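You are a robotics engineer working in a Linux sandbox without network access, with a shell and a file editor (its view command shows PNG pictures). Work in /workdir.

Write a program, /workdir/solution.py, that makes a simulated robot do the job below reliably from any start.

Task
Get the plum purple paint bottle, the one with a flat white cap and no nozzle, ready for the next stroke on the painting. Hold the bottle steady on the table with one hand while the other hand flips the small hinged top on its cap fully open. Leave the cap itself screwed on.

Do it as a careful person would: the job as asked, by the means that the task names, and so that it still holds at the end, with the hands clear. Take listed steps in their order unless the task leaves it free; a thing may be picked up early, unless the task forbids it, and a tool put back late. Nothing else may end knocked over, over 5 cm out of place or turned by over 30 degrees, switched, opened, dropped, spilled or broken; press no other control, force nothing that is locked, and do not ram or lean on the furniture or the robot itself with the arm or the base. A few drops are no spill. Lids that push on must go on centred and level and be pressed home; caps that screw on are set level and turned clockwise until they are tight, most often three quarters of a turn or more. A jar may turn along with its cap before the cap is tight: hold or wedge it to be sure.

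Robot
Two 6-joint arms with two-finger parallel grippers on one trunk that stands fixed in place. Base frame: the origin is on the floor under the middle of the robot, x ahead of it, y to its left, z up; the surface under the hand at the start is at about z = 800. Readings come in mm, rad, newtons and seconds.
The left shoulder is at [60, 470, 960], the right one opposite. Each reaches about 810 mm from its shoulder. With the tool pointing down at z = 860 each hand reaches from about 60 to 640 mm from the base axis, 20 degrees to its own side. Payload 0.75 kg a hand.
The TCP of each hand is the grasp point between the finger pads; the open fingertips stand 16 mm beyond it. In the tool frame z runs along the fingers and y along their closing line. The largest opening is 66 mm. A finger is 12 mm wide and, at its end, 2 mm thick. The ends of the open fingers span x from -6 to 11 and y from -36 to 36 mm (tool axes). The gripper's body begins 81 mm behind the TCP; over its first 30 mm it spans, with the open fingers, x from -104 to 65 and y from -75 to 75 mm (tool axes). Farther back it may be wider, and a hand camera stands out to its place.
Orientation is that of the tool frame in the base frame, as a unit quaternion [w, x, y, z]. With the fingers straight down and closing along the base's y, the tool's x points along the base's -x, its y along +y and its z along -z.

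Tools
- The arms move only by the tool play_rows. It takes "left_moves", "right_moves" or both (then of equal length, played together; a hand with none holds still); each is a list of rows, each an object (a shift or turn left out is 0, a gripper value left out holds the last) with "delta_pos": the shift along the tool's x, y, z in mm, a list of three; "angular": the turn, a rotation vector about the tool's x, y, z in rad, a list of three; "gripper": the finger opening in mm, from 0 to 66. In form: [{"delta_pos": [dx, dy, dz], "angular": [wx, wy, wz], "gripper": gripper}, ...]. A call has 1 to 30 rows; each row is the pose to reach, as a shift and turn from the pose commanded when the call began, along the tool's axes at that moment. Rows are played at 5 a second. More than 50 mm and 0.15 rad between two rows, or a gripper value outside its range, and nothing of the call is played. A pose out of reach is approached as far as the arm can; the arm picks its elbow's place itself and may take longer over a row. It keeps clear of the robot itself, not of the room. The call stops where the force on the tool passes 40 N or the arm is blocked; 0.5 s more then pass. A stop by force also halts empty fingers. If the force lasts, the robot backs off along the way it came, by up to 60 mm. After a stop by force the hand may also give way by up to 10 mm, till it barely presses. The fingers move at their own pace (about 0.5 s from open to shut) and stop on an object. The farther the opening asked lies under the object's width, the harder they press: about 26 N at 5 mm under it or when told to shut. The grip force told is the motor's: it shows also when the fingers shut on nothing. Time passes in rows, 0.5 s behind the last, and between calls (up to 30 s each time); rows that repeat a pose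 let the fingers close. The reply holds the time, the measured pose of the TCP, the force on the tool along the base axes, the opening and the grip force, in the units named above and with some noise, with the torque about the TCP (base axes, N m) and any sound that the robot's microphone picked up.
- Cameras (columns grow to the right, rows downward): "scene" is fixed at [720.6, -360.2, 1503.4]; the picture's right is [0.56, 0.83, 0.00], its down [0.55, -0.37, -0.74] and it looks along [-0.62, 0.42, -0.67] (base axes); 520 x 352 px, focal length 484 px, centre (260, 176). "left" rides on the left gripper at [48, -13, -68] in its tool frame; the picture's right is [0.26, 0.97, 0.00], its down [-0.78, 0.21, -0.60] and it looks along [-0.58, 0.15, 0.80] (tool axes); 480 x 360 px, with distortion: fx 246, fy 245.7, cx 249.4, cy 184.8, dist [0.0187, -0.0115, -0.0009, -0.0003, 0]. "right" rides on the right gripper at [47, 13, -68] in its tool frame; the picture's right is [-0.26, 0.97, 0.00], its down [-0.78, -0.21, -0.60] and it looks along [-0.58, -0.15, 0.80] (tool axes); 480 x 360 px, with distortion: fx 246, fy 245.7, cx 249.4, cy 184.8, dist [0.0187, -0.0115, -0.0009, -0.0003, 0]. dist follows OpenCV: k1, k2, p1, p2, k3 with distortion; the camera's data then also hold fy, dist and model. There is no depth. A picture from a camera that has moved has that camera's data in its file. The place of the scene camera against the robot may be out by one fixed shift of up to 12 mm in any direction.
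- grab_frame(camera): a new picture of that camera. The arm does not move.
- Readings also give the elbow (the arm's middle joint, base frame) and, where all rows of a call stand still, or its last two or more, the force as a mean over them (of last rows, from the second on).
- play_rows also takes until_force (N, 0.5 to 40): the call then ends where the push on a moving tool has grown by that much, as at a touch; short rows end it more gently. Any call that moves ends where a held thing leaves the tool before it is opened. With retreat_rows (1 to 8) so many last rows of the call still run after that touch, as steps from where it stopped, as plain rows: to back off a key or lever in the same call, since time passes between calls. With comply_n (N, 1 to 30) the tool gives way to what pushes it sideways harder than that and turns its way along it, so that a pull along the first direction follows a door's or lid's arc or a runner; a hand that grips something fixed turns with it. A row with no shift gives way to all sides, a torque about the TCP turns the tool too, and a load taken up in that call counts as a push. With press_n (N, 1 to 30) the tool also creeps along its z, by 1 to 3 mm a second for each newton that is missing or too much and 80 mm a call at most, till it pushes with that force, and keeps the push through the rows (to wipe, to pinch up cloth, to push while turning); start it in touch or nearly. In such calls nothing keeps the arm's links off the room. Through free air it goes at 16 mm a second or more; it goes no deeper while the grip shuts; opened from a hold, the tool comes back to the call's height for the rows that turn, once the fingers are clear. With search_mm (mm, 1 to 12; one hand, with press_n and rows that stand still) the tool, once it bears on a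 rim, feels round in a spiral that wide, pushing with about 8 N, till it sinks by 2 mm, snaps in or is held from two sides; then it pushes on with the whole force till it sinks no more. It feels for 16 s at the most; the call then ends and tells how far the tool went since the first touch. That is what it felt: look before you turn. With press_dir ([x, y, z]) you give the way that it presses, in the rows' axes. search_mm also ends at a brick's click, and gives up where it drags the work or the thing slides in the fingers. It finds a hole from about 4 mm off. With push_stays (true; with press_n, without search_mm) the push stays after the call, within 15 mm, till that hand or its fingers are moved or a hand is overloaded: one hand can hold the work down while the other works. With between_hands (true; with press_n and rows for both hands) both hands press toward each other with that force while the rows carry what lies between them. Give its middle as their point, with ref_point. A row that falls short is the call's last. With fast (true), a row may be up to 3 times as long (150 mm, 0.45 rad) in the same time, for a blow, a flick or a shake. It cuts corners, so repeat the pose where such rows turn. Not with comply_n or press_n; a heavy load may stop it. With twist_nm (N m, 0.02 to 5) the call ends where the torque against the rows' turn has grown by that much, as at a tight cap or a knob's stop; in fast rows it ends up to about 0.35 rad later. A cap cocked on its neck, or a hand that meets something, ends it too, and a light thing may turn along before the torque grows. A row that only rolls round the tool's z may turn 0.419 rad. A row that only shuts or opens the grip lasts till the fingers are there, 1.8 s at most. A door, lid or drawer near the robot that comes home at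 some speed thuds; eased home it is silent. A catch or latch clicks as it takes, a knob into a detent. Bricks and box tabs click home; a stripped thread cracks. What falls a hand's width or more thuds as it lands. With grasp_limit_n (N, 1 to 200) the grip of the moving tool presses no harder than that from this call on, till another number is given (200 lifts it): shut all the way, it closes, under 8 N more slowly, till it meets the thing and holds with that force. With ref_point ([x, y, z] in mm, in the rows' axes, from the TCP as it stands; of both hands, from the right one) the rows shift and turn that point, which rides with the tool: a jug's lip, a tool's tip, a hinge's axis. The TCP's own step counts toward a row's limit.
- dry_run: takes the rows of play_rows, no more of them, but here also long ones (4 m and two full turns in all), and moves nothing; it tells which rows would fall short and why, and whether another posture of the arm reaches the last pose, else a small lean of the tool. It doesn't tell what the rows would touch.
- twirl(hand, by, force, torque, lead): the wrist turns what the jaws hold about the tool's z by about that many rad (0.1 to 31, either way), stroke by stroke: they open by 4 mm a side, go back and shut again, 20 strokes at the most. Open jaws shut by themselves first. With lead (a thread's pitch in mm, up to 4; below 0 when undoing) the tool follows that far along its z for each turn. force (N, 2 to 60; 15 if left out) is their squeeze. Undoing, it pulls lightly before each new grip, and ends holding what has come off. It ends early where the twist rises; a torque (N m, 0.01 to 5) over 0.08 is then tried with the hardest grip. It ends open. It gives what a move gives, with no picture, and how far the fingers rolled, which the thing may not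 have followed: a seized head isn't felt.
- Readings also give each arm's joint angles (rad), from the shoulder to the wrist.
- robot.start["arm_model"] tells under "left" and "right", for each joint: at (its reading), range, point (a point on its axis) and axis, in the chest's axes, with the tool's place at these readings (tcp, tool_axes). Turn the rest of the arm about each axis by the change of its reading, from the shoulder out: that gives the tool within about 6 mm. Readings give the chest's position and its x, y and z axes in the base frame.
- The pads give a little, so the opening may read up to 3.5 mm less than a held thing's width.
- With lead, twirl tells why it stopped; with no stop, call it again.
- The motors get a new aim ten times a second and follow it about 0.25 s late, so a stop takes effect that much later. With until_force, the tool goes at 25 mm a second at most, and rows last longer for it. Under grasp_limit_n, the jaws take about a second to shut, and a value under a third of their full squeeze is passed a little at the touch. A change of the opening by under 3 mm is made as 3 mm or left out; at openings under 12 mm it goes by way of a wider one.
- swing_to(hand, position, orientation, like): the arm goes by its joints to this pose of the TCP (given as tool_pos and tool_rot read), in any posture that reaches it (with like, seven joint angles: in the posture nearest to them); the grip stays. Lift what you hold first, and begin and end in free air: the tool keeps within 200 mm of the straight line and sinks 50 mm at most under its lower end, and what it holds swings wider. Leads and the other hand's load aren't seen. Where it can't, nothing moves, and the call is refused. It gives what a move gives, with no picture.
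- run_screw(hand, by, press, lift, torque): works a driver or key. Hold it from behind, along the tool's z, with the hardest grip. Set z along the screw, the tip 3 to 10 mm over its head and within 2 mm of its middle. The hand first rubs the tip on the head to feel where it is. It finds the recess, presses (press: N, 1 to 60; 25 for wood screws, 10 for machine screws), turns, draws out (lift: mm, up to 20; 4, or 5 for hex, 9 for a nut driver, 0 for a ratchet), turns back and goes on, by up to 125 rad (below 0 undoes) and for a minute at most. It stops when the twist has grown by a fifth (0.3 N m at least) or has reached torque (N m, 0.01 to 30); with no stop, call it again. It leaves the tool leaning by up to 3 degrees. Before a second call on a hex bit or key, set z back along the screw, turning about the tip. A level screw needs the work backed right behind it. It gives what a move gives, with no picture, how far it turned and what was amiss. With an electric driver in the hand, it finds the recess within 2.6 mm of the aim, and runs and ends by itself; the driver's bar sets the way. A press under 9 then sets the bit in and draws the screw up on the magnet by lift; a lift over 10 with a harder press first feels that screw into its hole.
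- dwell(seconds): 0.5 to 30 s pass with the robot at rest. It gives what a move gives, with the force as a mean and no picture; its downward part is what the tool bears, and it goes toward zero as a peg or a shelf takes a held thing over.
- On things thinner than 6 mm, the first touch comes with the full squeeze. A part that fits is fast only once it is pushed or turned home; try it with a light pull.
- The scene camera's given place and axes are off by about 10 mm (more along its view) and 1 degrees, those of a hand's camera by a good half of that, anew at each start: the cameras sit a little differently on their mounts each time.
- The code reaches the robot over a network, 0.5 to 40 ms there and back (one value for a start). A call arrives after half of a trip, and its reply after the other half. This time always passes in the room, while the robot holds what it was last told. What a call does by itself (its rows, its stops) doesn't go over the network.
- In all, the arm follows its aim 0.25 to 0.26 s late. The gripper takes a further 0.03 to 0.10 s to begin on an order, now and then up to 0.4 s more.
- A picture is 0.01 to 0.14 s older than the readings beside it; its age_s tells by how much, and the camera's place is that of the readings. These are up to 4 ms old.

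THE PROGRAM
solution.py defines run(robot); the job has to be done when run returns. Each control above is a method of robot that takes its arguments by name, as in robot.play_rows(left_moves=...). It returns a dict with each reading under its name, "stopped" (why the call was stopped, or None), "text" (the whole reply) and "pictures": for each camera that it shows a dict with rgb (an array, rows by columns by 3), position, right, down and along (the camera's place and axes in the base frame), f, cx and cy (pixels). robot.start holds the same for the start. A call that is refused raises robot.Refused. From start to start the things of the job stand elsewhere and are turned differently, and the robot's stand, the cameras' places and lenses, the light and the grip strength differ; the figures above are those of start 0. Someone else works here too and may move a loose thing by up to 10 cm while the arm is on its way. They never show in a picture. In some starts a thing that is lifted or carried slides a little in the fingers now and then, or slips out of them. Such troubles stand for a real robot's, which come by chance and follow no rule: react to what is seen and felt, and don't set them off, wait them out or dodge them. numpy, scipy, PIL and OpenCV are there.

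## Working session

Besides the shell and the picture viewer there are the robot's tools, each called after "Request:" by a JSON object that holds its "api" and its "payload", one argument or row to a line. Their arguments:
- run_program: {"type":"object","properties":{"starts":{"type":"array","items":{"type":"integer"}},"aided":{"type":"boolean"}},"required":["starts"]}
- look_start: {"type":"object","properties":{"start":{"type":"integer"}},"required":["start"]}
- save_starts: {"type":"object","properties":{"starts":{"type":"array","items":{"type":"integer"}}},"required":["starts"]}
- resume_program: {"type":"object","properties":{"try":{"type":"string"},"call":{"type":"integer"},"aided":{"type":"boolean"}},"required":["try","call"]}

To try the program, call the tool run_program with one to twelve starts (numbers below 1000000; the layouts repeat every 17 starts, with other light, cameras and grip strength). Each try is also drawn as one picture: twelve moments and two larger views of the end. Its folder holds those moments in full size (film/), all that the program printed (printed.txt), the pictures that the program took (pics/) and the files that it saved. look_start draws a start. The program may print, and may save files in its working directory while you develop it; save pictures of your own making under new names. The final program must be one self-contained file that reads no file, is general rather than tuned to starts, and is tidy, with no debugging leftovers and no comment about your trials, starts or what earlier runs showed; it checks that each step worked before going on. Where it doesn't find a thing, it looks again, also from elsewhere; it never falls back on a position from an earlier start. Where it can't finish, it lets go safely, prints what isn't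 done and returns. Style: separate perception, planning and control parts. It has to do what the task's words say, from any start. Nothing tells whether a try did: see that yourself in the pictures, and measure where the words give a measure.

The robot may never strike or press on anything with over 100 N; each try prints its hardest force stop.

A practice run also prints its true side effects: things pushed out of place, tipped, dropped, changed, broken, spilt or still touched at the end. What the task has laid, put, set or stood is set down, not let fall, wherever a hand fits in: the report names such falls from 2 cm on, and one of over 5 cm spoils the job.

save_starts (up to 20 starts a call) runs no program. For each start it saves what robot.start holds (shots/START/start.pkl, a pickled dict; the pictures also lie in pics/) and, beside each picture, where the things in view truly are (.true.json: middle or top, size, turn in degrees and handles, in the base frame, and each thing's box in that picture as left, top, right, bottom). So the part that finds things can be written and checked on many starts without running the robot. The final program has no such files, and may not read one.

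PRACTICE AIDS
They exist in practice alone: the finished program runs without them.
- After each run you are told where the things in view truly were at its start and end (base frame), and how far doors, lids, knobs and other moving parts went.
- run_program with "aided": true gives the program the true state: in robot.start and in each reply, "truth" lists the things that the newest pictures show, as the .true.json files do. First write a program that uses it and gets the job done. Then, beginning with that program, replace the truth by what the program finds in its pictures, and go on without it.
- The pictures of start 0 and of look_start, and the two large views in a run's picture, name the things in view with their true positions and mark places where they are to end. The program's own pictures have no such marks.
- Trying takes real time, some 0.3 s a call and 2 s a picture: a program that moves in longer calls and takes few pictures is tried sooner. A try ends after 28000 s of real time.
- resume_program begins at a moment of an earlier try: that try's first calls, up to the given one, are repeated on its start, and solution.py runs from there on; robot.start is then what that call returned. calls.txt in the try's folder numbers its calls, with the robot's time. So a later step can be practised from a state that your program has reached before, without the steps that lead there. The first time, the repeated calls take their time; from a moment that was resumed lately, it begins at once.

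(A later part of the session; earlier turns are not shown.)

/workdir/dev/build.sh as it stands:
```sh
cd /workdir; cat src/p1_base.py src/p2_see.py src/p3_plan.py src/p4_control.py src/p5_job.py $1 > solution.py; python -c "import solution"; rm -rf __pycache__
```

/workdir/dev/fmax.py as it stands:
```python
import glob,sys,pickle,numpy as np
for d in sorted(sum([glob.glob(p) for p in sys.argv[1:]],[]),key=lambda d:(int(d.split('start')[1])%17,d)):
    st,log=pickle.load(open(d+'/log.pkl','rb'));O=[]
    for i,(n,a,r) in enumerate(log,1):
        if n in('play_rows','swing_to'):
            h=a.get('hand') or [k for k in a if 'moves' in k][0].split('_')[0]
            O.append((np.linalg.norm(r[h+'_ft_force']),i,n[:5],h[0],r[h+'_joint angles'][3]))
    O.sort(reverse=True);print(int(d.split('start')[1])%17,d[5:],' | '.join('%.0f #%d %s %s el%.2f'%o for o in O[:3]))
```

Request:
{"api": "run_program", "payload": {
  "starts": [5001,5002,5003,5004,5005,5006,123457,123458,123459,765430,765431,765432]
}}

```text
start 5001: the program ran to its end; ended at 81 s after 57 calls; force stops 0; side effects: none; picture: runs/018_start5001/film.png
truly, at the start (base frame, mm): plum paint bottle middle [457.0, -113.0, 880.0], turned -77.0 degrees; plum flip top middle [457.0, -113.0, 967.0], turned to -0.0 degrees (shut 0.0, open 130.0); plum bottle cap middle [457.0, -113.0, 956.0], turned -77.0 degrees
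truly, at the end (base frame, mm): plum paint bottle middle [458.0, -113.0, 880.0], turned -77.0 degrees; plum flip top middle [485.0, -107.0, 975.0], turned to 130.0 degrees (shut 0.0, open 130.0); plum bottle cap middle [458.0, -113.0, 956.0], turned -77.0 degrees; sky blue cup lid middle [581.0, 384.0, 894.0], turned -90.0 degrees
truly, parts that move: plum flip top turns from 0 (shut) to 130 (open) degrees: -0 at the start, -0 to 130 on the way, 130 at the end
Done: the bottle stands free with its hinged top open at about 127 degrees.

start 5002: the program ran to its end; ended at 82 s after 59 calls; force stops 0; side effects: none; picture: runs/018_start5002/film.png
truly, at the start (base frame, mm): plum paint bottle middle [408.0, -25.0, 880.0], turned 82.0 degrees; plum flip top middle [408.0, -25.0, 967.0], turned to -0.0 degrees (shut 0.0, open 130.0); plum bottle cap middle [408.0, -25.0, 956.0], turned 82.0 degrees
truly, at the end (base frame, mm): plum paint bottle middle [408.0, -25.0, 880.0], turned 82.0 degrees; plum flip top middle [380.0, -21.0, 975.0], turned to 130.0 degrees (shut 0.0, open 130.0); plum bottle cap middle [408.0, -25.0, 956.0], turned 82.0 degrees
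truly, parts that move: plum flip top turns from 0 (shut) to 130 (open) degrees: -0 at the start, -0 to 130 on the way, 130 at the end
Done: the bottle stands free with its hinged top open at about 130 degrees.

start 5003: the program ran to its end; ended at 92 s after 67 calls; force stops 0; side effects: none; picture: runs/018_start5003/film.png
truly, at the start (base frame, mm): plum paint bottle middle [459.0, 74.0, 880.0], turned -23.0 degrees; plum flip top middle [459.0, 74.0, 967.0], turned to -0.0 degrees (shut 0.0, open 130.0); plum bottle cap middle [459.0, 74.0, 956.0], turned -23.0 degrees; sky blue cup lid middle [631.0, 384.0, 894.0], turned -90.0 degrees
truly, at the end (base frame, mm): plum paint bottle middle [459.0, 73.0, 880.0], turned -23.0 degrees; plum flip top middle [470.0, 98.0, 975.0], turned to 130.0 degrees (shut 0.0, open 130.0); plum bottle cap middle [459.0, 73.0, 956.0], turned -23.0 degrees
truly, parts that move: plum flip top turns from 0 (shut) to 130 (open) degrees: -0 at the start, -0 to 130 on the way, 130 at the end; teal nozzle tip turns from 0 (shut) to 130 (open) degrees: -0 at the start, -0 to -0 on the way, -0 at the end
Done: the bottle stands free with its hinged top open at about 127 degrees.

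start 5004: the program ran to its end; ended at 88 s after 62 calls; force stops 0; side effects: none; picture: runs/018_start5004/film.png
truly, at the start (base frame, mm): plum paint bottle middle [478.0, 5.0, 880.0], turned 70.0 degrees; plum flip top middle [478.0, 5.0, 967.0], turned to -0.0 degrees (shut 0.0, open 130.0); plum bottle cap middle [478.0, 5.0, 956.0], turned 70.0 degrees
truly, at the end (base frame, mm): plum paint bottle middle [477.0, 5.0, 880.0], turned 70.0 degrees; plum flip top middle [451.0, 15.0, 975.0], turned to 130.0 degrees (shut 0.0, open 130.0); plum bottle cap middle [477.0, 5.0, 956.0], turned 70.0 degrees
truly, parts that move: plum flip top turns from 0 (shut) to 130 (open) degrees: -0 at the start, -0 to 130 on the way, 130 at the end; teal nozzle tip turns from 0 (shut) to 130 (open) degrees: -0 at the start, -0 to -0 on the way, -0 at the end; mint flip top turns from 0 (shut) to 130 (open) degrees: -0 at the start, -0 to -0 on the way, -0 at the end
Done: the bottle stands free with its hinged top open at about 130 degrees.

start 5005: the program ran to its end; ended at 91 s after 60 calls; force stops 0; side effects: none; picture: runs/018_start5005/film.png
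truly, at the start (base frame, mm): plum paint bottle middle [510.0, 17.0, 880.0], turned 114.0 degrees; plum flip top middle [510.0, 17.0, 967.0], turned to -0.0 degrees (shut 0.0, open 130.0); plum bottle cap middle [510.0, 17.0, 956.0], turned 114.0 degrees
truly, at the end (base frame, mm): plum paint bottle middle [512.0, 18.0, 880.0], turned 114.0 degrees; plum flip top middle [486.0, 7.0, 975.0], turned to 130.0 degrees (shut 0.0, open 130.0); plum bottle cap middle [512.0, 18.0, 956.0], turned 114.0 degrees
truly, parts that move: plum flip top turns from 0 (shut) to 130 (open) degrees: -0 at the start, -0 to 130 on the way, 130 at the end; teal nozzle tip turns from 0 (shut) to 130 (open) degrees: -0 at the start, -0 to -0 on the way, -0 at the end; mint flip top turns from 0 (shut) to 130 (open) degrees: -0 at the start, -0 to -0 on the way, -0 at the end
Done: the bottle stands free with its hinged top open at about 131 degrees.

start 5006: the program ran to its end; ended at 87 s after 65 calls; force stops 0; side effects: none; picture: runs/018_start5006/film.png
truly, at the start (base frame, mm): plum paint bottle middle [488.0, -69.0, 880.0], turned 115.0 degrees; plum flip top middle [488.0, -69.0, 967.0], turned to -0.0 degrees (shut 0.0, open 130.0); plum bottle cap middle [488.0, -69.0, 956.0], turned 115.0 degrees
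truly, at the end (base frame, mm): plum paint bottle middle [485.0, -69.0, 880.0], turned 115.0 degrees; plum flip top middle [460.0, -81.0, 975.0], turned to 130.0 degrees (shut 0.0, open 130.0); plum bottle cap middle [485.0, -69.0, 956.0], turned 115.0 degrees; sky blue cup lid middle [631.0, 284.0, 894.0], turned -90.0 degrees
truly, parts that move: plum flip top turns from 0 (shut) to 130 (open) degrees: -0 at the start, -0 to 130 on the way, 130 at the end
Done: the bottle stands free with its hinged top open at about 130 degrees.

start 123457: the program ran to its end; ended at 79 s after 58 calls; force stops 0; side effects: none; picture: runs/018_start123457/film.png
truly, at the start (base frame, mm): plum paint bottle middle [457.0, -113.0, 880.0], turned -77.0 degrees; plum flip top middle [457.0, -113.0, 967.0], turned to -0.0 degrees (shut 0.0, open 130.0); plum bottle cap middle [457.0, -113.0, 956.0], turned -77.0 degrees
truly, at the end (base frame, mm): plum paint bottle middle [460.0, -112.0, 880.0], turned -76.0 degrees; plum flip top middle [487.0, -106.0, 975.0], turned to 130.0 degrees (shut 0.0, open 130.0); plum bottle cap middle [460.0, -112.0, 956.0], turned -76.0 degrees; sky blue cup lid middle [581.0, 384.0, 894.0], turned -90.0 degrees
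truly, parts that move: plum flip top turns from 0 (shut) to 130 (open) degrees: -0 at the start, -0 to 130 on the way, 130 at the end
Done: the bottle stands free with its hinged top open at about 128 degrees.

start 123458: the program ran to its end; ended at 102 s after 62 calls; force stops 0; side effects: none; picture: runs/018_start123458/film.png
truly, at the start (base frame, mm): plum paint bottle middle [408.0, -25.0, 880.0], turned 82.0 degrees; plum flip top middle [408.0, -25.0, 967.0], turned to -0.0 degrees (shut 0.0, open 130.0); plum bottle cap middle [408.0, -25.0, 956.0], turned 82.0 degrees
truly, at the end (base frame, mm): plum paint bottle middle [406.0, -25.0, 880.0], turned 82.0 degrees; plum flip top middle [379.0, -21.0, 975.0], turned to 130.0 degrees (shut 0.0, open 130.0); plum bottle cap middle [406.0, -25.0, 956.0], turned 82.0 degrees
truly, parts that move: plum flip top turns from 0 (shut) to 130 (open) degrees: -0 at the start, -0 to 130 on the way, 130 at the end
Done: the bottle stands free with its hinged top open at about 130 degrees.

start 123459: the program ran to its end; ended at 81 s after 57 calls; force stops 0; side effects: none; picture: runs/018_start123459/film.png
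truly, at the start (base frame, mm): plum paint bottle middle [459.0, 74.0, 880.0], turned -23.0 degrees; plum flip top middle [459.0, 74.0, 967.0], turned to -0.0 degrees (shut 0.0, open 130.0); plum bottle cap middle [459.0, 74.0, 956.0], turned -23.0 degrees
truly, at the end (base frame, mm): plum paint bottle middle [459.0, 73.0, 880.0], turned -23.0 degrees; plum flip top middle [470.0, 99.0, 975.0], turned to 130.0 degrees (shut 0.0, open 130.0); plum bottle cap middle [459.0, 73.0, 956.0], turned -23.0 degrees
truly, parts that move: plum flip top turns from 0 (shut) to 130 (open) degrees: -0 at the start, -0 to 130 on the way, 130 at the end; teal nozzle tip turns from 0 (shut) to 130 (open) degrees: -0 at the start, -0 to -0 on the way, -0 at the end
Done: the bottle stands free with its hinged top open at about 125 degrees.

start 765430: the program ran to its end; ended at 82 s after 59 calls; force stops 0; side effects: none; picture: runs/018_start765430/film.png
truly, at the start (base frame, mm): plum paint bottle middle [459.0, 74.0, 880.0], turned -23.0 degrees; plum flip top middle [459.0, 74.0, 967.0], turned to -0.0 degrees (shut 0.0, open 130.0); plum bottle cap middle [459.0, 74.0, 956.0], turned -23.0 degrees; sky blue cup lid middle [631.0, 384.0, 894.0], turned -90.0 degrees
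truly, at the end (base frame, mm): plum paint bottle middle [460.0, 73.0, 880.0], turned -23.0 degrees; plum flip top middle [471.0, 99.0, 975.0], turned to 130.0 degrees (shut 0.0, open 130.0); plum bottle cap middle [460.0, 73.0, 956.0], turned -23.0 degrees
truly, parts that move: plum flip top turns from 0 (shut) to 130 (open) degrees: -0 at the start, -0 to 130 on the way, 130 at the end; teal nozzle tip turns from 0 (shut) to 130 (open) degrees: -0 at the start, -0 to -0 on the way, -0 at the end
Done: the bottle stands free with its hinged top open at about 129 degrees.

start 765431: the program ran to its end; ended at 83 s after 59 calls; force stops 0; side effects: none; picture: runs/018_start765431/film.png
truly, at the start (base frame, mm): plum paint bottle middle [478.0, 5.0, 880.0], turned 70.0 degrees; plum flip top middle [478.0, 5.0, 967.0], turned to -0.0 degrees (shut 0.0, open 130.0); plum bottle cap middle [478.0, 5.0, 956.0], turned 70.0 degrees
truly, at the end (base frame, mm): plum paint bottle middle [480.0, 5.0, 880.0], turned 70.0 degrees; plum flip top middle [454.0, 14.0, 975.0], turned to 130.0 degrees (shut 0.0, open 130.0); plum bottle cap middle [480.0, 5.0, 956.0], turned 70.0 degrees
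truly, parts that move: plum flip top turns from 0 (shut) to 130 (open) degrees: -0 at the start, -0 to 130 on the way, 130 at the end; teal nozzle tip turns from 0 (shut) to 130 (open) degrees: -0 at the start, -0 to -0 on the way, -0 at the end; mint flip top turns from 0 (shut) to 130 (open) degrees: -0 at the start, -0 to -0 on the way, -0 at the end
Done: the bottle stands free with its hinged top open at about 130 degrees.

start 765432: the program ran to its end; ended at 83 s after 62 calls; force stops 0; side effects: none; picture: runs/018_start765432/film.png
truly, at the start (base frame, mm): plum paint bottle middle [510.0, 17.0, 880.0], turned 114.0 degrees; plum flip top middle [510.0, 17.0, 967.0], turned to -0.0 degrees (shut 0.0, open 130.0); plum bottle cap middle [510.0, 17.0, 956.0], turned 114.0 degrees
truly, at the end (base frame, mm): plum paint bottle middle [510.0, 16.0, 880.0], turned 114.0 degrees; plum flip top middle [485.0, 5.0, 975.0], turned to 130.0 degrees (shut 0.0, open 130.0); plum bottle cap middle [510.0, 16.0, 956.0], turned 114.0 degrees
truly, parts that move: plum flip top turns from 0 (shut) to 130 (open) degrees: -0 at the start, -0 to 130 on the way, 130 at the end; teal nozzle tip turns from 0 (shut) to 130 (open) degrees: -0 at the start, -0 to -0 on the way, -0 at the end
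Done: the bottle stands free with its hinged top open at about 130 degrees.
```

```bash
cd /workdir && python dev/sum.py 'runs/018*'; cat dev/merits.py | head -30; python dev/merits.py 'runs/018*' 2>&1 | tail -20; python dev/fmax.py 'runs/018*' 2>&1 | tail -14
```

```text
018_start5001 r tabs -166/0.43 -168/0.32 -166/0.41 |L 15,-12 15,-1 12,8 4,18 <41 .70> |S <117 .64> <125 .67> <131 .76> <127 .85>
018_start5002 r tabs -6/0.60 -6/0.51 -6/0.53 |L 16,-14 15,-3 11,2 2,13 <53 .90> |S <122 .94> <128 .93> <130 .76>
018_start5003 r tabs -112/0.22 -114/0.25 -114/0.38 |L 14,-11 14,-0 11,8 3,19 <37 .60> |S <101 .76> <106 .80> <115 .80> <121 .82> <127 .82> <122 .84> |S <128 .87> <127 .82>
018_start5004 r tabs -20/0.24 -18/0.44 -18/0.63 |L 17,-12 17,-5 17,1 9,20 <48 .95> |S <125 .89> <129 .93> <130 .82>
018_start5005 l tabs 26/0.45 20/0.42 20/0.48 |L 17,-10 18,-3 16,5 8,20 <50 .79> |S <121 .87> <129 .88> <131 .82>
018_start5006 l tabs 28/0.34 22/0.42 24/0.67 |L 18,-13 18,-4 12,8 3,14 <54 .85> |S <122 .83> <129 .88> <130 .75>
018_start123457 r tabs -166/0.24 -166/0.32 -166/0.56 |L 14,-11 14,1 3,18 <53 .60> |S <120 .77> <125 .78> <125 .76> <128 .76> <128 .87>
018_start123458 r tabs -6/0.36 -8/0.50 -8/0.34 |L 16,-11 16,3 6,20 <47 .93> |S <121 .83> <128 .84> <130 .83>
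018_start123459 r tabs -112/0.28 -114/0.25 -114/0.27 |L 14,-11 14,-2 12,6 3,13 <50 .72> |S <116 .71> <123 .66> <128 .65> <125 .75>
018_start765430 r tabs -112/0.11 -112/0.43 -114/0.35 -114/0.37 |L 15,-11 14,-7 12,6 4,16 <52 .73> |S <119 .91> <129 .87> <129 .82>
018_start765431 r tabs -22/0.30 -18/0.44 -18/0.45 |L 18,-14 16,-3 11,4 4,13 <50 .86> |S <125 .87> <128 .72> <130 .92>
018_start765432 l tabs 26/0.45 22/0.47 26/0.48 |L 18,-13 17,-10 12,5 3,13 <54 .93> |S <125 .91> <131 .92> <130 .76>
import glob,re,sys,numpy as np,collections
S=collections.defaultdict(list)
for d in sorted(sum([glob.glob(p) for p in sys.argv[1:]],[])):
    ph='';k=0
    for l in open(d+'/notes.txt'):
        if ' == ' in l: ph=' '.join(l.split()[2:4]);k=0
        if ' fit_bottle ' in l and 'locate' not in ph:
            c,b=map(float,re.findall(r' c(\d\.\d+) b(\d\.\d+)',l)[0]);S[ph+' %d'%min(k,1)].append(((c+b)/2,c,b,d[5:],l.split()[0]));k+=1
        if ' calibrate ' in l: S['cal'].append((float(l.split()[2]),0,0,d[5:],0))
for p,v in S.items():
    v.sort();print(p,len(v),'median %.2f'%v[len(v)//2][0],' | '.join('%.2f c%.2f b%.2f %s#%s'%x for x in v[:5]))
cal 42 median 0.87 0.70 c0.00 b0.00 018_start123458#0 | 0.72 c0.00 b0.00 018_start123458#0 | 0.72 c0.00 b0.00 018_start123458#0 | 0.72 c0.00 b0.00 018_start123458#0 | 0.72 c0.00 b0.00 018_start123458#0
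Job survey 0 12 median 0.91 0.86 c0.81 b0.92 018_start5005#7 | 0.88 c0.76 b1.00 018_start5002#7 | 0.89 c0.94 b0.84 018_start5004#7 | 0.90 c0.81 b0.98 018_start765432#7 | 0.90 c0.89 b0.90 018_start5001#7
Job watch 0 24 median 0.93 0.85 c0.83 b0.87 018_start5002#24 | 0.89 c0.83 b0.94 018_start765432#28 | 0.89 c0.88 b0.90 018_start123458#27 | 0.90 c0.83 b0.96 018_start5004#26 | 0.91 c0.82 b1.00 018_start5004#12
Holder come_near 0 12 median 0.81 0.72 c0.66 b0.78 018_start5002#12 | 0.73 c0.70 b0.76 018_start765432#14 | 0.75 c0.79 b0.71 018_start123459#12 | 0.76 c0.79 b0.72 018_start5003#12 | 0.80 c0.92 b0.68 018_start5005#14
Holder come_near 1 12 median 0.86 0.78 c0.93 b0.63 018_start5003#14 | 0.78 c0.74 b0.83 018_start765431#16 | 0.79 c0.77 b0.82 018_start5004#16 | 0.81 c0.81 b0.81 018_start5002#14 | 0.84 c1.00 b0.68 018_start765432#16
Holder take_hold 0 12 median 0.88 0.74 c0.70 b0.79 018_start765431#19 | 0.77 c0.76 b0.78 018_start5002#17 | 0.78 c0.74 b0.83 018_start5004#19 | 0.85 c0.86 b0.85 018_start5001#16 | 0.86 c0.83 b0.89 018_start123458#19
Holder take_hold 1 20 median 0.72 0.45 c0.00 b0.90 018_start765432#21 | 0.46 c0.00 b0.91 018_start765432#25 | 0.47 c0.12 b0.81 018_start5005#22 | 0.48 c0.12 b0.84 018_start5005#20 | 0.52 c0.12 b0.92 018_start5006#25
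Flipper come_near 0 12 median 0.74 0.69 c0.73 b0.64 018_start5002#29 | 0.69 c0.78 b0.60 018_start765430#30 | 0.70 c0.79 b0.60 018_start765432#33 | 0.71 c0.73 b0.68 018_start123457#26 | 0.71 c0.71 b0.72 018_start5001#26
Flipper lift_tab 0 12 median 0.70 0.57 c0.68 b0.47 018_start123457#28 | 0.66 c0.75 b0.57 018_start765431#32 | 0.67 c0.74 b0.59 018_start5001#28 | 0.67 c0.79 b0.55 018_start765430#32 | 0.68 c0.86 b0.49 018_start123458#34
Flipper lift_tab 1 12 median 0.68 0.54 c0.73 b0.36 018_start765431#34 | 0.62 c0.72 b0.53 018_start123458#38 | 0.64 c0.79 b0.48 018_start5005#35 | 0.64 c0.84 b0.43 018_start123457#30 | 0.65 c0.80 b0.49 018_start765430#34
Holder leave 0 12 median 0.70 0.54 c0.18 b0.90 018_start5005#58 | 0.57 c0.36 b0.79 018_start5004#60 | 0.60 c0.48 b0.73 018_start765432#60 | 0.65 c0.33 b0.96 018_start765431#57 | 0.65 c0.36 b0.94 018_start123457#56
Holder leave 1 89 median 0.68 0.11 c0.01 b0.20 018_start5005#60 | 0.12 c0.14 b0.11 018_start123457#56 | 0.14 c0.12 b0.16 018_start5001#55 | 0.15 c0.16 b0.13 018_start5002#57 | 0.15 c0.16 b0.14 018_start5006#65
Job survey 1 5 median 0.94 0.91 c0.82 b1.00 018_start5005#9 | 0.91 c0.82 b1.00 018_start765430#9 | 0.94 c0.88 b1.00 018_start123458#9 | 0.94 c0.88 b1.00 018_start5006#9 | 0.95 c0.89 b1.00 018_start765432#9
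3 018_start123457 21 #52 play_ l el1.54 | 21 #17 play_ l el1.18 | 21 #46 play_ r el1.96
3 018_start5001 22 #17 play_ l el1.19 | 21 #51 play_ l el1.54 | 20 #15 play_ l el1.35
4 018_start123458 27 #36 play_ r el1.06 | 26 #39 play_ r el1.12 | 26 #35 play_ r el1.05
4 018_start5002 27 #35 play_ r el1.11 | 27 #32 play_ r el1.06 | 24 #42 play_ r el1.19
5 018_start123459 31 #9 swing r el0.81 | 24 #45 play_ r el1.18 | 23 #43 play_ r el1.20
5 018_start5003 23 #31 play_ r el1.47 | 23 #56 play_ r el1.53 | 23 #53 play_ r el1.24
5 018_start765430 30 #11 swing r el0.83 | 23 #48 play_ r el1.53 | 22 #45 play_ r el1.22
6 018_start5004 31 #44 play_ r el0.89 | 31 #36 play_ r el0.94 | 30 #43 play_ r el0.87
6 018_start765431 31 #35 play_ r el0.92 | 30 #50 play_ r el0.93 | 30 #37 play_ r el0.93
7 018_start5005 31 #8 swing l el0.93 | 30 #11 swing l el0.86 | 30 #36 play_ l el1.03
7 018_start765432 31 #38 play_ l el1.05 | 31 #8 swing l el0.96 | 30 #6 swing l el0.81
8 018_start5006 29 #41 play_ l el0.94 | 28 #48 play_ l el0.99 | 28 #49 play_ l el1.05
```

View /workdir/runs/018_start123458/film.png

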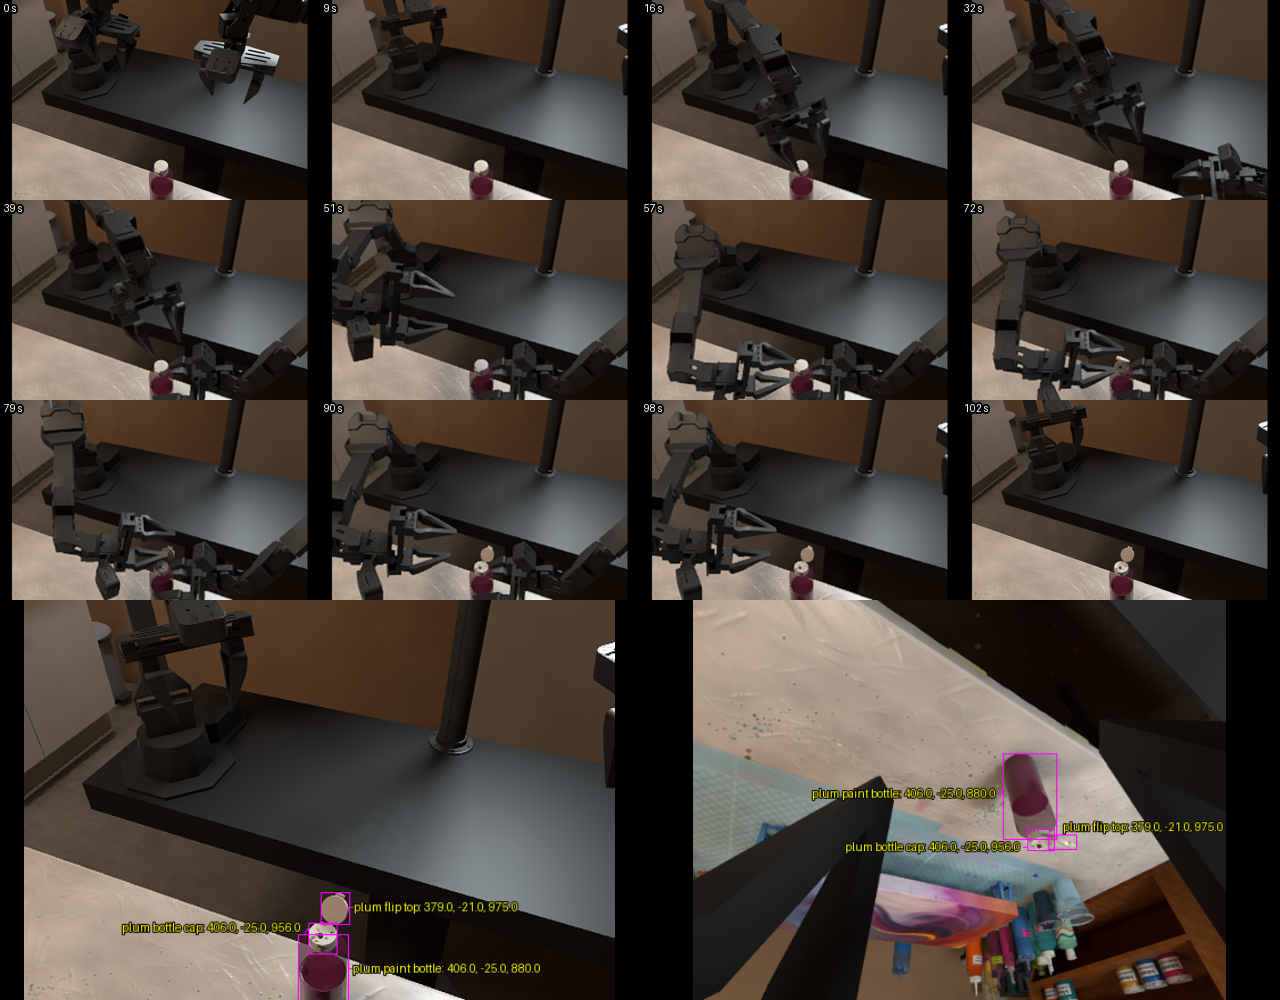

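```bash
cd /workdir && sh dev/build.sh && wc -l solution.py && grep -n "pickle\|open(\|truth\|import\|print(" solution.py; md5sum solution.py; tail -22 solution.py
```

```text
1280 solution.py
5:from collections import namedtuple
6:from contextlib import suppress
7:from itertools import product
9:import cv2
10:import numpy as np
11:from scipy.ndimage import gaussian_filter, map_coordinates
12:from scipy.optimize import least_squares
13:from scipy.spatial.transform import Rotation
1228:                print(f"Setback: {setback}.")
1248:            print(f"Setback: {setback}.")
1262:                    print(f"While clearing away, {setback}.")
1270:            print(f"Done: the bottle stands free with its hinged top open at about {self.bottle.lid:.0f} degrees.")
1272:            print("Not sure: the hinged top was opened, but the bottle is no longer seen standing in its place.")
1280:        print("Not done: the hinged top of the plum bottle is not fully open.")
7b276f8df18fe0ea5531e8abdb346511  solution.py
                    step()
                    break
                except Setback as setback:
                    print(f"While clearing away, {setback}.")

    def report(self):
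        """With the hands clear, look whether the bottle still stands where it was worked on."""
        top = None
        with suppress(Setback):
            top = self.sight.search()
        if top is not None and np.linalg.norm((top - self.bottle.top)[:2]) < 50.0:
            print(f"Done: the bottle stands free with its hinged top open at about {self.bottle.lid:.0f} degrees.")
        else:
            print("Not sure: the hinged top was opened, but the bottle is no longer seen standing in its place.")


def run(robot):
    job = Job(robot)
    if any(job.attempt() for _ in range(ATTEMPTS)):
        job.report()
    else:
        print("Not done: the hinged top of the plum bottle is not fully open.")
```

Request:
{"api": "run_program", "payload": {
  "starts": [204,205,206,207,208,209,210,211,212,213,214,215]
}}

```text
start 204: the program ran to its end; ended at 75 s after 57 calls; force stops 0; side effects: none; picture: runs/019_start204/film.png
truly, at the start (base frame, mm): plum paint bottle middle [435.0, -69.0, 880.0], turned -51.0 degrees; plum flip top middle [435.0, -69.0, 967.0], turned to -0.0 degrees (shut 0.0, open 130.0); plum bottle cap middle [435.0, -69.0, 956.0], turned -51.0 degrees
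truly, at the end (base frame, mm): plum paint bottle middle [436.0, -70.0, 880.0], turned -51.0 degrees; plum flip top middle [457.0, -52.0, 975.0], turned to 130.0 degrees (shut 0.0, open 130.0); plum bottle cap middle [436.0, -70.0, 956.0], turned -51.0 degrees; sky blue cup lid middle [631.0, 284.0, 894.0], turned -90.0 degrees
truly, parts that move: plum flip top turns from 0 (shut) to 130 (open) degrees: -0 at the start, -0 to 130 on the way, 130 at the end
Done: the bottle stands free with its hinged top open at about 127 degrees.

start 205: the program ran to its end; ended at 82 s after 61 calls; force stops 0; side effects: none; picture: runs/019_start205/film.png
truly, at the start (base frame, mm): plum paint bottle middle [529.0, -114.0, 880.0], turned 122.0 degrees; plum flip top middle [529.0, -114.0, 967.0], turned to -0.0 degrees (shut 0.0, open 130.0); plum bottle cap middle [529.0, -114.0, 956.0], turned 122.0 degrees
truly, at the end (base frame, mm): plum paint bottle middle [531.0, -114.0, 880.0], turned 121.0 degrees; plum flip top middle [507.0, -128.0, 975.0], turned to 130.0 degrees (shut 0.0, open 130.0); plum bottle cap middle [531.0, -114.0, 956.0], turned 121.0 degrees; sky blue cup lid middle [631.0, 284.0, 894.0], turned -90.0 degrees
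truly, parts that move: plum flip top turns from 0 (shut) to 130 (open) degrees: -0 at the start, -0 to 130 on the way, 130 at the end
Done: the bottle stands free with its hinged top open at about 131 degrees.

start 206: the program ran to its end; ended at 80 s after 59 calls; force stops 0; side effects: none; picture: runs/019_start206/film.png
truly, at the start (base frame, mm): plum paint bottle middle [378.0, -60.0, 880.0], turned 100.0 degrees; plum flip top middle [378.0, -60.0, 967.0], turned to -0.0 degrees (shut 0.0, open 130.0); plum bottle cap middle [378.0, -60.0, 956.0], turned 100.0 degrees
truly, at the end (base frame, mm): plum paint bottle middle [378.0, -60.0, 880.0], turned 100.0 degrees; plum flip top middle [351.0, -64.0, 975.0], turned to 130.0 degrees (shut 0.0, open 130.0); plum bottle cap middle [378.0, -60.0, 956.0], turned 100.0 degrees
truly, parts that move: plum flip top turns from 0 (shut) to 130 (open) degrees: -0 at the start, -0 to 130 on the way, 130 at the end
Done: the bottle stands free with its hinged top open at about 130 degrees.

start 207: the program ran to its end; ended at 76 s after 57 calls; force stops 0; side effects: none; picture: runs/019_start207/film.png
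truly, at the start (base frame, mm): plum paint bottle middle [457.0, -113.0, 880.0], turned -77.0 degrees; plum flip top middle [457.0, -113.0, 967.0], turned to -0.0 degrees (shut 0.0, open 130.0); plum bottle cap middle [457.0, -113.0, 956.0], turned -77.0 degrees
truly, at the end (base frame, mm): plum paint bottle middle [458.0, -114.0, 880.0], turned -77.0 degrees; plum flip top middle [485.0, -108.0, 976.0], turned to 127.1 degrees (shut 0.0, open 130.0); plum bottle cap middle [458.0, -114.0, 956.0], turned -77.0 degrees; sky blue cup lid middle [581.0, 384.0, 894.0], turned -90.0 degrees
truly, parts that move: plum flip top turns from 0 (shut) to 130 (open) degrees: -0 at the start, -0 to 127.1 on the way, 127.1 at the end
Done: the bottle stands free with its hinged top open at about 129 degrees.

start 208: the program ran to its end; ended at 76 s after 56 calls; force stops 0; side effects: none; picture: runs/019_start208/film.png
truly, at the start (base frame, mm): plum paint bottle middle [408.0, -25.0, 880.0], turned 82.0 degrees; plum flip top middle [408.0, -25.0, 967.0], turned to -0.0 degrees (shut 0.0, open 130.0); plum bottle cap middle [408.0, -25.0, 956.0], turned 82.0 degrees
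truly, at the end (base frame, mm): plum paint bottle middle [409.0, -26.0, 880.0], turned 82.0 degrees; plum flip top middle [381.0, -22.0, 975.0], turned to 130.0 degrees (shut 0.0, open 130.0); plum bottle cap middle [409.0, -26.0, 956.0], turned 82.0 degrees
truly, parts that move: plum flip top turns from 0 (shut) to 130 (open) degrees: -0 at the start, -0 to 130 on the way, 130 at the end
Done: the bottle stands free with its hinged top open at about 130 degrees.

start 209: the program ran to its end; ended at 76 s after 55 calls; force stops 0; side effects: none; picture: runs/019_start209/film.png
truly, at the start (base frame, mm): plum paint bottle middle [459.0, 74.0, 880.0], turned -23.0 degrees; plum flip top middle [459.0, 74.0, 967.0], turned to -0.0 degrees (shut 0.0, open 130.0); plum bottle cap middle [459.0, 74.0, 956.0], turned -23.0 degrees
truly, at the end (base frame, mm): plum paint bottle middle [459.0, 73.0, 880.0], turned -23.0 degrees; plum flip top middle [470.0, 99.0, 975.0], turned to 130.0 degrees (shut 0.0, open 130.0); plum bottle cap middle [459.0, 73.0, 956.0], turned -23.0 degrees
truly, parts that move: plum flip top turns from 0 (shut) to 130 (open) degrees: -0 at the start, -0 to 130 on the way, 130 at the end; teal nozzle tip turns from 0 (shut) to 130 (open) degrees: -0 at the start, -0 to -0 on the way, -0 at the end
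Done: the bottle stands free with its hinged top open at about 127 degrees.

start 210: the program ran to its end; ended at 80 s after 57 calls; force stops 0; side effects: none; picture: runs/019_start210/film.png
truly, at the start (base frame, mm): plum paint bottle middle [478.0, 5.0, 880.0], turned 70.0 degrees; plum flip top middle [478.0, 5.0, 967.0], turned to -0.0 degrees (shut 0.0, open 130.0); plum bottle cap middle [478.0, 5.0, 956.0], turned 70.0 degrees
truly, at the end (base frame, mm): plum paint bottle middle [480.0, 4.0, 880.0], turned 70.0 degrees; plum flip top middle [454.0, 13.0, 975.0], turned to 130.0 degrees (shut 0.0, open 130.0); plum bottle cap middle [480.0, 4.0, 956.0], turned 70.0 degrees
truly, parts that move: plum flip top turns from 0 (shut) to 130 (open) degrees: -0 at the start, -0 to 130 on the way, 130 at the end; teal nozzle tip turns from 0 (shut) to 130 (open) degrees: -0 at the start, -0 to -0 on the way, -0 at the end; mint flip top turns from 0 (shut) to 130 (open) degrees: -0 at the start, -0 to -0 on the way, -0 at the end
Done: the bottle stands free with its hinged top open at about 131 degrees.

start 211: the program ran to its end; ended at 76 s after 59 calls; force stops 0; side effects: none; picture: runs/019_start211/film.png
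truly, at the start (base frame, mm): plum paint bottle middle [510.0, 17.0, 880.0], turned 114.0 degrees; plum flip top middle [510.0, 17.0, 967.0], turned to -0.0 degrees (shut 0.0, open 130.0); plum bottle cap middle [510.0, 17.0, 956.0], turned 114.0 degrees
truly, at the end (base frame, mm): plum paint bottle middle [510.0, 17.0, 880.0], turned 113.0 degrees; plum flip top middle [484.0, 6.0, 975.0], turned to 130.0 degrees (shut 0.0, open 130.0); plum bottle cap middle [510.0, 17.0, 956.0], turned 113.0 degrees
truly, parts that move: plum flip top turns from 0 (shut) to 130 (open) degrees: -0 at the start, -0 to 130 on the way, 130 at the end; teal nozzle tip turns from 0 (shut) to 130 (open) degrees: -0 at the start, -0 to -0 on the way, -0 at the end; mint flip top turns from 0 (shut) to 130 (open) degrees: -0 at the start, -0 to -0 on the way, -0 at the end
Done: the bottle stands free with its hinged top open at about 131 degrees.

start 212: the program ran to its end; ended at 79 s after 57 calls; force stops 0; side effects: none; picture: runs/019_start212/film.png
truly, at the start (base frame, mm): plum paint bottle middle [488.0, -69.0, 880.0], turned 115.0 degrees; plum flip top middle [488.0, -69.0, 967.0], turned to -0.0 degrees (shut 0.0, open 130.0); plum bottle cap middle [488.0, -69.0, 956.0], turned 115.0 degrees
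truly, at the end (base frame, mm): plum paint bottle middle [489.0, -68.0, 880.0], turned 114.0 degrees; plum flip top middle [464.0, -80.0, 975.0], turned to 130.0 degrees (shut 0.0, open 130.0); plum bottle cap middle [489.0, -68.0, 956.0], turned 114.0 degrees; sky blue cup lid middle [631.0, 284.0, 894.0], turned -90.0 degrees
truly, parts that move: plum flip top turns from 0 (shut) to 130 (open) degrees: -0 at the start, -0 to 130 on the way, 130 at the end; teal nozzle tip turns from 0 (shut) to 130 (open) degrees: -0 at the start, -0 to -0 on the way, -0 at the end
Done: the bottle stands free with its hinged top open at about 130 degrees.

start 213: the program ran to its end; ended at 78 s after 57 calls; force stops 0; side effects: none; picture: runs/019_start213/film.png
truly, at the start (base frame, mm): plum paint bottle middle [561.0, 20.0, 880.0], turned -129.0 degrees; plum flip top middle [561.0, 20.0, 967.0], turned to -0.0 degrees (shut 0.0, open 130.0); plum bottle cap middle [561.0, 20.0, 956.0], turned -129.0 degrees
truly, at the end (base frame, mm): plum paint bottle middle [563.0, 20.0, 880.0], turned -129.0 degrees; plum flip top middle [584.0, 3.0, 975.0], turned to 130.0 degrees (shut 0.0, open 130.0); plum bottle cap middle [563.0, 20.0, 956.0], turned -129.0 degrees
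truly, parts that move: plum flip top turns from 0 (shut) to 130 (open) degrees: -0 at the start, -0 to 130 on the way, 130 at the end; teal nozzle tip turns from 0 (shut) to 130 (open) degrees: -0 at the start, -0 to -0 on the way, -0 at the end; mint flip top turns from 0 (shut) to 130 (open) degrees: -0 at the start, -0 to -0 on the way, -0 at the end
Done: the bottle stands free with its hinged top open at about 128 degrees.

start 214: the program ran to its end; ended at 74 s after 57 calls; force stops 0; side effects: none; picture: runs/019_start214/film.png
truly, at the start (base frame, mm): plum paint bottle middle [436.0, -73.0, 880.0], turned 33.0 degrees; plum flip top middle [436.0, -73.0, 967.0], turned to -0.0 degrees (shut 0.0, open 130.0); plum bottle cap middle [436.0, -73.0, 956.0], turned 33.0 degrees
truly, at the end (base frame, mm): plum paint bottle middle [437.0, -74.0, 880.0], turned 32.0 degrees; plum flip top middle [423.0, -51.0, 975.0], turned to 130.0 degrees (shut 0.0, open 130.0); plum bottle cap middle [437.0, -74.0, 956.0], turned 32.0 degrees
truly, parts that move: plum flip top turns from 0 (shut) to 130 (open) degrees: -0 at the start, -0 to 130 on the way, 130 at the end; teal nozzle tip turns from 0 (shut) to 130 (open) degrees: -0 at the start, -0 to -0 on the way, -0 at the end
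Done: the bottle stands free with its hinged top open at about 132 degrees.

start 215: the program ran to its end; ended at 80 s after 61 calls; force stops 0; side effects: none; picture: runs/019_start215/film.png
truly, at the start (base frame, mm): plum paint bottle middle [326.0, -19.0, 880.0], turned -13.0 degrees; plum flip top middle [326.0, -19.0, 967.0], turned to -0.0 degrees (shut 0.0, open 130.0); plum bottle cap middle [326.0, -19.0, 956.0], turned -13.0 degrees
truly, at the end (base frame, mm): plum paint bottle middle [327.0, -17.0, 880.0], turned -13.0 degrees; plum flip top middle [333.0, 10.0, 975.0], turned to 130.0 degrees (shut 0.0, open 130.0); plum bottle cap middle [327.0, -17.0, 956.0], turned -13.0 degrees; sky blue cup lid middle [581.0, 384.0, 894.0], turned -90.0 degrees; sky blue paint cup middle [581.0, 384.0, 847.0], turned -90.0 degrees
truly, parts that move: plum flip top turns from 0 (shut) to 130 (open) degrees: -0 at the start, -0 to 130 on the way, 130 at the end
Done: the bottle stands free with its hinged top open at about 130 degrees.
```

```bash
cd /workdir && cp solution.py final_v1.py && cat runs/019_start207/calls.txt | tail -28 | cut -c1-200; sh dev/build.sh dev/dbg.py
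```

```text
30 39.8 s grab_frame
31 41.3 s play_rows
32 42.7 s play_rows
33 44.2 s play_rows
34 45.7 s play_rows
35 45.7 s grab_frame
36 47.3 s play_rows
37 49.0 s play_rows
38 50.7 s play_rows
39 50.7 s grab_frame
40 52.2 s play_rows
41 52.3 s grab_frame
42 53.8 s play_rows
43 53.8 s grab_frame
44 55.2 s play_rows
45 55.2 s grab_frame
46 58.0 s play_rows
47 58.0 s grab_frame
48 59.9 s play_rows
49 60.8 s play_rows
50 62.4 s play_rows
51 64.3 s play_rows
52 66.6 s play_rows
53 69.8 s swing_to
54 72.7 s swing_to
55 72.7 s grab_frame
56 74.4 s grab_frame
57 76.0 s grab_frame
```

Request:
{"api": "run_program", "payload": {
  "starts": [207,5001,123457,5003,123459,204,209,213],
  "aided": true
}}

```text
start 207: the program ran to its end; ended at 77 s after 58 calls; force stops 0; side effects: none; picture: runs/020_start207/film.png
truly, at the start (base frame, mm): plum paint bottle middle [457.0, -113.0, 880.0], turned -77.0 degrees; plum flip top middle [457.0, -113.0, 967.0], turned to -0.0 degrees (shut 0.0, open 130.0); plum bottle cap middle [457.0, -113.0, 956.0], turned -77.0 degrees
truly, at the end (base frame, mm): plum paint bottle middle [459.0, -114.0, 880.0], turned -77.0 degrees; plum flip top middle [485.0, -108.0, 975.0], turned to 130.0 degrees (shut 0.0, open 130.0); plum bottle cap middle [459.0, -114.0, 956.0], turned -77.0 degrees; sky blue cup lid middle [581.0, 384.0, 894.0], turned -90.0 degrees
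truly, parts that move: plum flip top turns from 0 (shut) to 130 (open) degrees: -0 at the start, -0 to 130 on the way, 130 at the end
Done: the bottle stands free with its hinged top open at about 132 degrees.

start 5001: the program ran to its end; ended at 76 s after 56 calls; force stops 0; side effects: none; picture: runs/020_start5001/film.png
truly, at the start (base frame, mm): plum paint bottle middle [457.0, -113.0, 880.0], turned -77.0 degrees; plum flip top middle [457.0, -113.0, 967.0], turned to -0.0 degrees (shut 0.0, open 130.0); plum bottle cap middle [457.0, -113.0, 956.0], turned -77.0 degrees
truly, at the end (base frame, mm): plum paint bottle middle [457.0, -114.0, 880.0], turned -77.0 degrees; plum flip top middle [484.0, -107.0, 975.0], turned to 130.0 degrees (shut 0.0, open 130.0); plum bottle cap middle [457.0, -114.0, 956.0], turned -77.0 degrees; sky blue cup lid middle [581.0, 384.0, 894.0], turned -90.0 degrees
truly, parts that move: plum flip top turns from 0 (shut) to 130 (open) degrees: -0 at the start, -0 to 130 on the way, 130 at the end
Done: the bottle stands free with its hinged top open at about 128 degrees.

start 123457: the program ran to its end; ended at 74 s after 55 calls; force stops 0; side effects: none; picture: runs/020_start123457/film.png
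truly, at the start (base frame, mm): plum paint bottle middle [457.0, -113.0, 880.0], turned -77.0 degrees; plum flip top middle [457.0, -113.0, 967.0], turned to -0.0 degrees (shut 0.0, open 130.0); plum bottle cap middle [457.0, -113.0, 956.0], turned -77.0 degrees
truly, at the end (base frame, mm): plum paint bottle middle [460.0, -112.0, 880.0], turned -76.0 degrees; plum flip top middle [487.0, -106.0, 975.0], turned to 130.0 degrees (shut 0.0, open 130.0); plum bottle cap middle [460.0, -112.0, 956.0], turned -76.0 degrees; sky blue cup lid middle [581.0, 384.0, 894.0], turned -90.0 degrees
truly, parts that move: plum flip top turns from 0 (shut) to 130 (open) degrees: -0 at the start, -0 to 130 on the way, 130 at the end
Done: the bottle stands free with its hinged top open at about 128 degrees.

start 5003: the program ran to its end; ended at 79 s after 59 calls; force stops 0; side effects: none; picture: runs/020_start5003/film.png
truly, at the start (base frame, mm): plum paint bottle middle [459.0, 74.0, 880.0], turned -23.0 degrees; plum flip top middle [459.0, 74.0, 967.0], turned to -0.0 degrees (shut 0.0, open 130.0); plum bottle cap middle [459.0, 74.0, 956.0], turned -23.0 degrees; sky blue cup lid middle [631.0, 384.0, 894.0], turned -90.0 degrees
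truly, at the end (base frame, mm): plum paint bottle middle [459.0, 75.0, 880.0], turned -23.0 degrees; plum flip top middle [470.0, 100.0, 975.0], turned to 130.0 degrees (shut 0.0, open 130.0); plum bottle cap middle [459.0, 75.0, 956.0], turned -23.0 degrees
truly, parts that move: plum flip top turns from 0 (shut) to 130 (open) degrees: -0 at the start, -0 to 130 on the way, 130 at the end; teal nozzle tip turns from 0 (shut) to 130 (open) degrees: -0 at the start, -0 to -0 on the way, -0 at the end
Done: the bottle stands free with its hinged top open at about 128 degrees.

start 123459: the program ran to its end; ended at 78 s after 57 calls; force stops 0; side effects: none; picture: runs/020_start123459/film.png
truly, at the start (base frame, mm): plum paint bottle middle [459.0, 74.0, 880.0], turned -23.0 degrees; plum flip top middle [459.0, 74.0, 967.0], turned to -0.0 degrees (shut 0.0, open 130.0); plum bottle cap middle [459.0, 74.0, 956.0], turned -23.0 degrees
truly, at the end (base frame, mm): plum paint bottle middle [460.0, 73.0, 880.0], turned -24.0 degrees; plum flip top middle [471.0, 99.0, 975.0], turned to 130.0 degrees (shut 0.0, open 130.0); plum bottle cap middle [460.0, 73.0, 956.0], turned -24.0 degrees
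truly, parts that move: plum flip top turns from 0 (shut) to 130 (open) degrees: -0 at the start, -0 to 130 on the way, 130 at the end; teal nozzle tip turns from 0 (shut) to 130 (open) degrees: -0 at the start, -0 to -0 on the way, -0 at the end
Done: the bottle stands free with its hinged top open at about 126 degrees.

start 204: the program ran to its end; ended at 79 s after 60 calls; force stops 0; side effects: none; picture: runs/020_start204/film.png
truly, at the start (base frame, mm): plum paint bottle middle [435.0, -69.0, 880.0], turned -51.0 degrees; plum flip top middle [435.0, -69.0, 967.0], turned to -0.0 degrees (shut 0.0, open 130.0); plum bottle cap middle [435.0, -69.0, 956.0], turned -51.0 degrees
truly, at the end (base frame, mm): plum paint bottle middle [436.0, -70.0, 880.0], turned -51.0 degrees; plum flip top middle [457.0, -53.0, 976.0], turned to 127.3 degrees (shut 0.0, open 130.0); plum bottle cap middle [436.0, -70.0, 956.0], turned -51.0 degrees; sky blue cup lid middle [631.0, 284.0, 894.0], turned -90.0 degrees
truly, parts that move: plum flip top turns from 0 (shut) to 130 (open) degrees: -0 at the start, -0 to 127.3 on the way, 127.3 at the end
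Done: the bottle stands free with its hinged top open at about 130 degrees.

start 209: the program ran to its end; ended at 77 s after 56 calls; force stops 0; side effects: none; picture: runs/020_start209/film.png
truly, at the start (base frame, mm): plum paint bottle middle [459.0, 74.0, 880.0], turned -23.0 degrees; plum flip top middle [459.0, 74.0, 967.0], turned to -0.0 degrees (shut 0.0, open 130.0); plum bottle cap middle [459.0, 74.0, 956.0], turned -23.0 degrees
truly, at the end (base frame, mm): plum paint bottle middle [459.0, 73.0, 880.0], turned -23.0 degrees; plum flip top middle [470.0, 98.0, 975.0], turned to 130.0 degrees (shut 0.0, open 130.0); plum bottle cap middle [459.0, 73.0, 956.0], turned -23.0 degrees
truly, parts that move: plum flip top turns from 0 (shut) to 130 (open) degrees: -0 at the start, -0 to 130 on the way, 130 at the end; teal nozzle tip turns from 0 (shut) to 130 (open) degrees: -0 at the start, -0 to -0 on the way, -0 at the end
Done: the bottle stands free with its hinged top open at about 128 degrees.

start 213: the program ran to its end; ended at 79 s after 59 calls; force stops 0; side effects: none; picture: runs/020_start213/film.png
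truly, at the start (base frame, mm): plum paint bottle middle [561.0, 20.0, 880.0], turned -129.0 degrees; plum flip top middle [561.0, 20.0, 967.0], turned to -0.0 degrees (shut 0.0, open 130.0); plum bottle cap middle [561.0, 20.0, 956.0], turned -129.0 degrees
truly, at the end (base frame, mm): plum paint bottle middle [563.0, 20.0, 880.0], turned -129.0 degrees; plum flip top middle [584.0, 2.0, 975.0], turned to 130.0 degrees (shut 0.0, open 130.0); plum bottle cap middle [563.0, 20.0, 956.0], turned -129.0 degrees
truly, parts that move: plum flip top turns from 0 (shut) to 130 (open) degrees: -0 at the start, -0 to 130 on the way, 130 at the end; teal nozzle tip turns from 0 (shut) to 130 (open) degrees: -0 at the start, -0 to -0 on the way, -0 at the end; mint flip top turns from 0 (shut) to 130 (open) degrees: -0 at the start, -0 to -0 on the way, -0 at the end
Done: the bottle stands free with its hinged top open at about 128 degrees.
```

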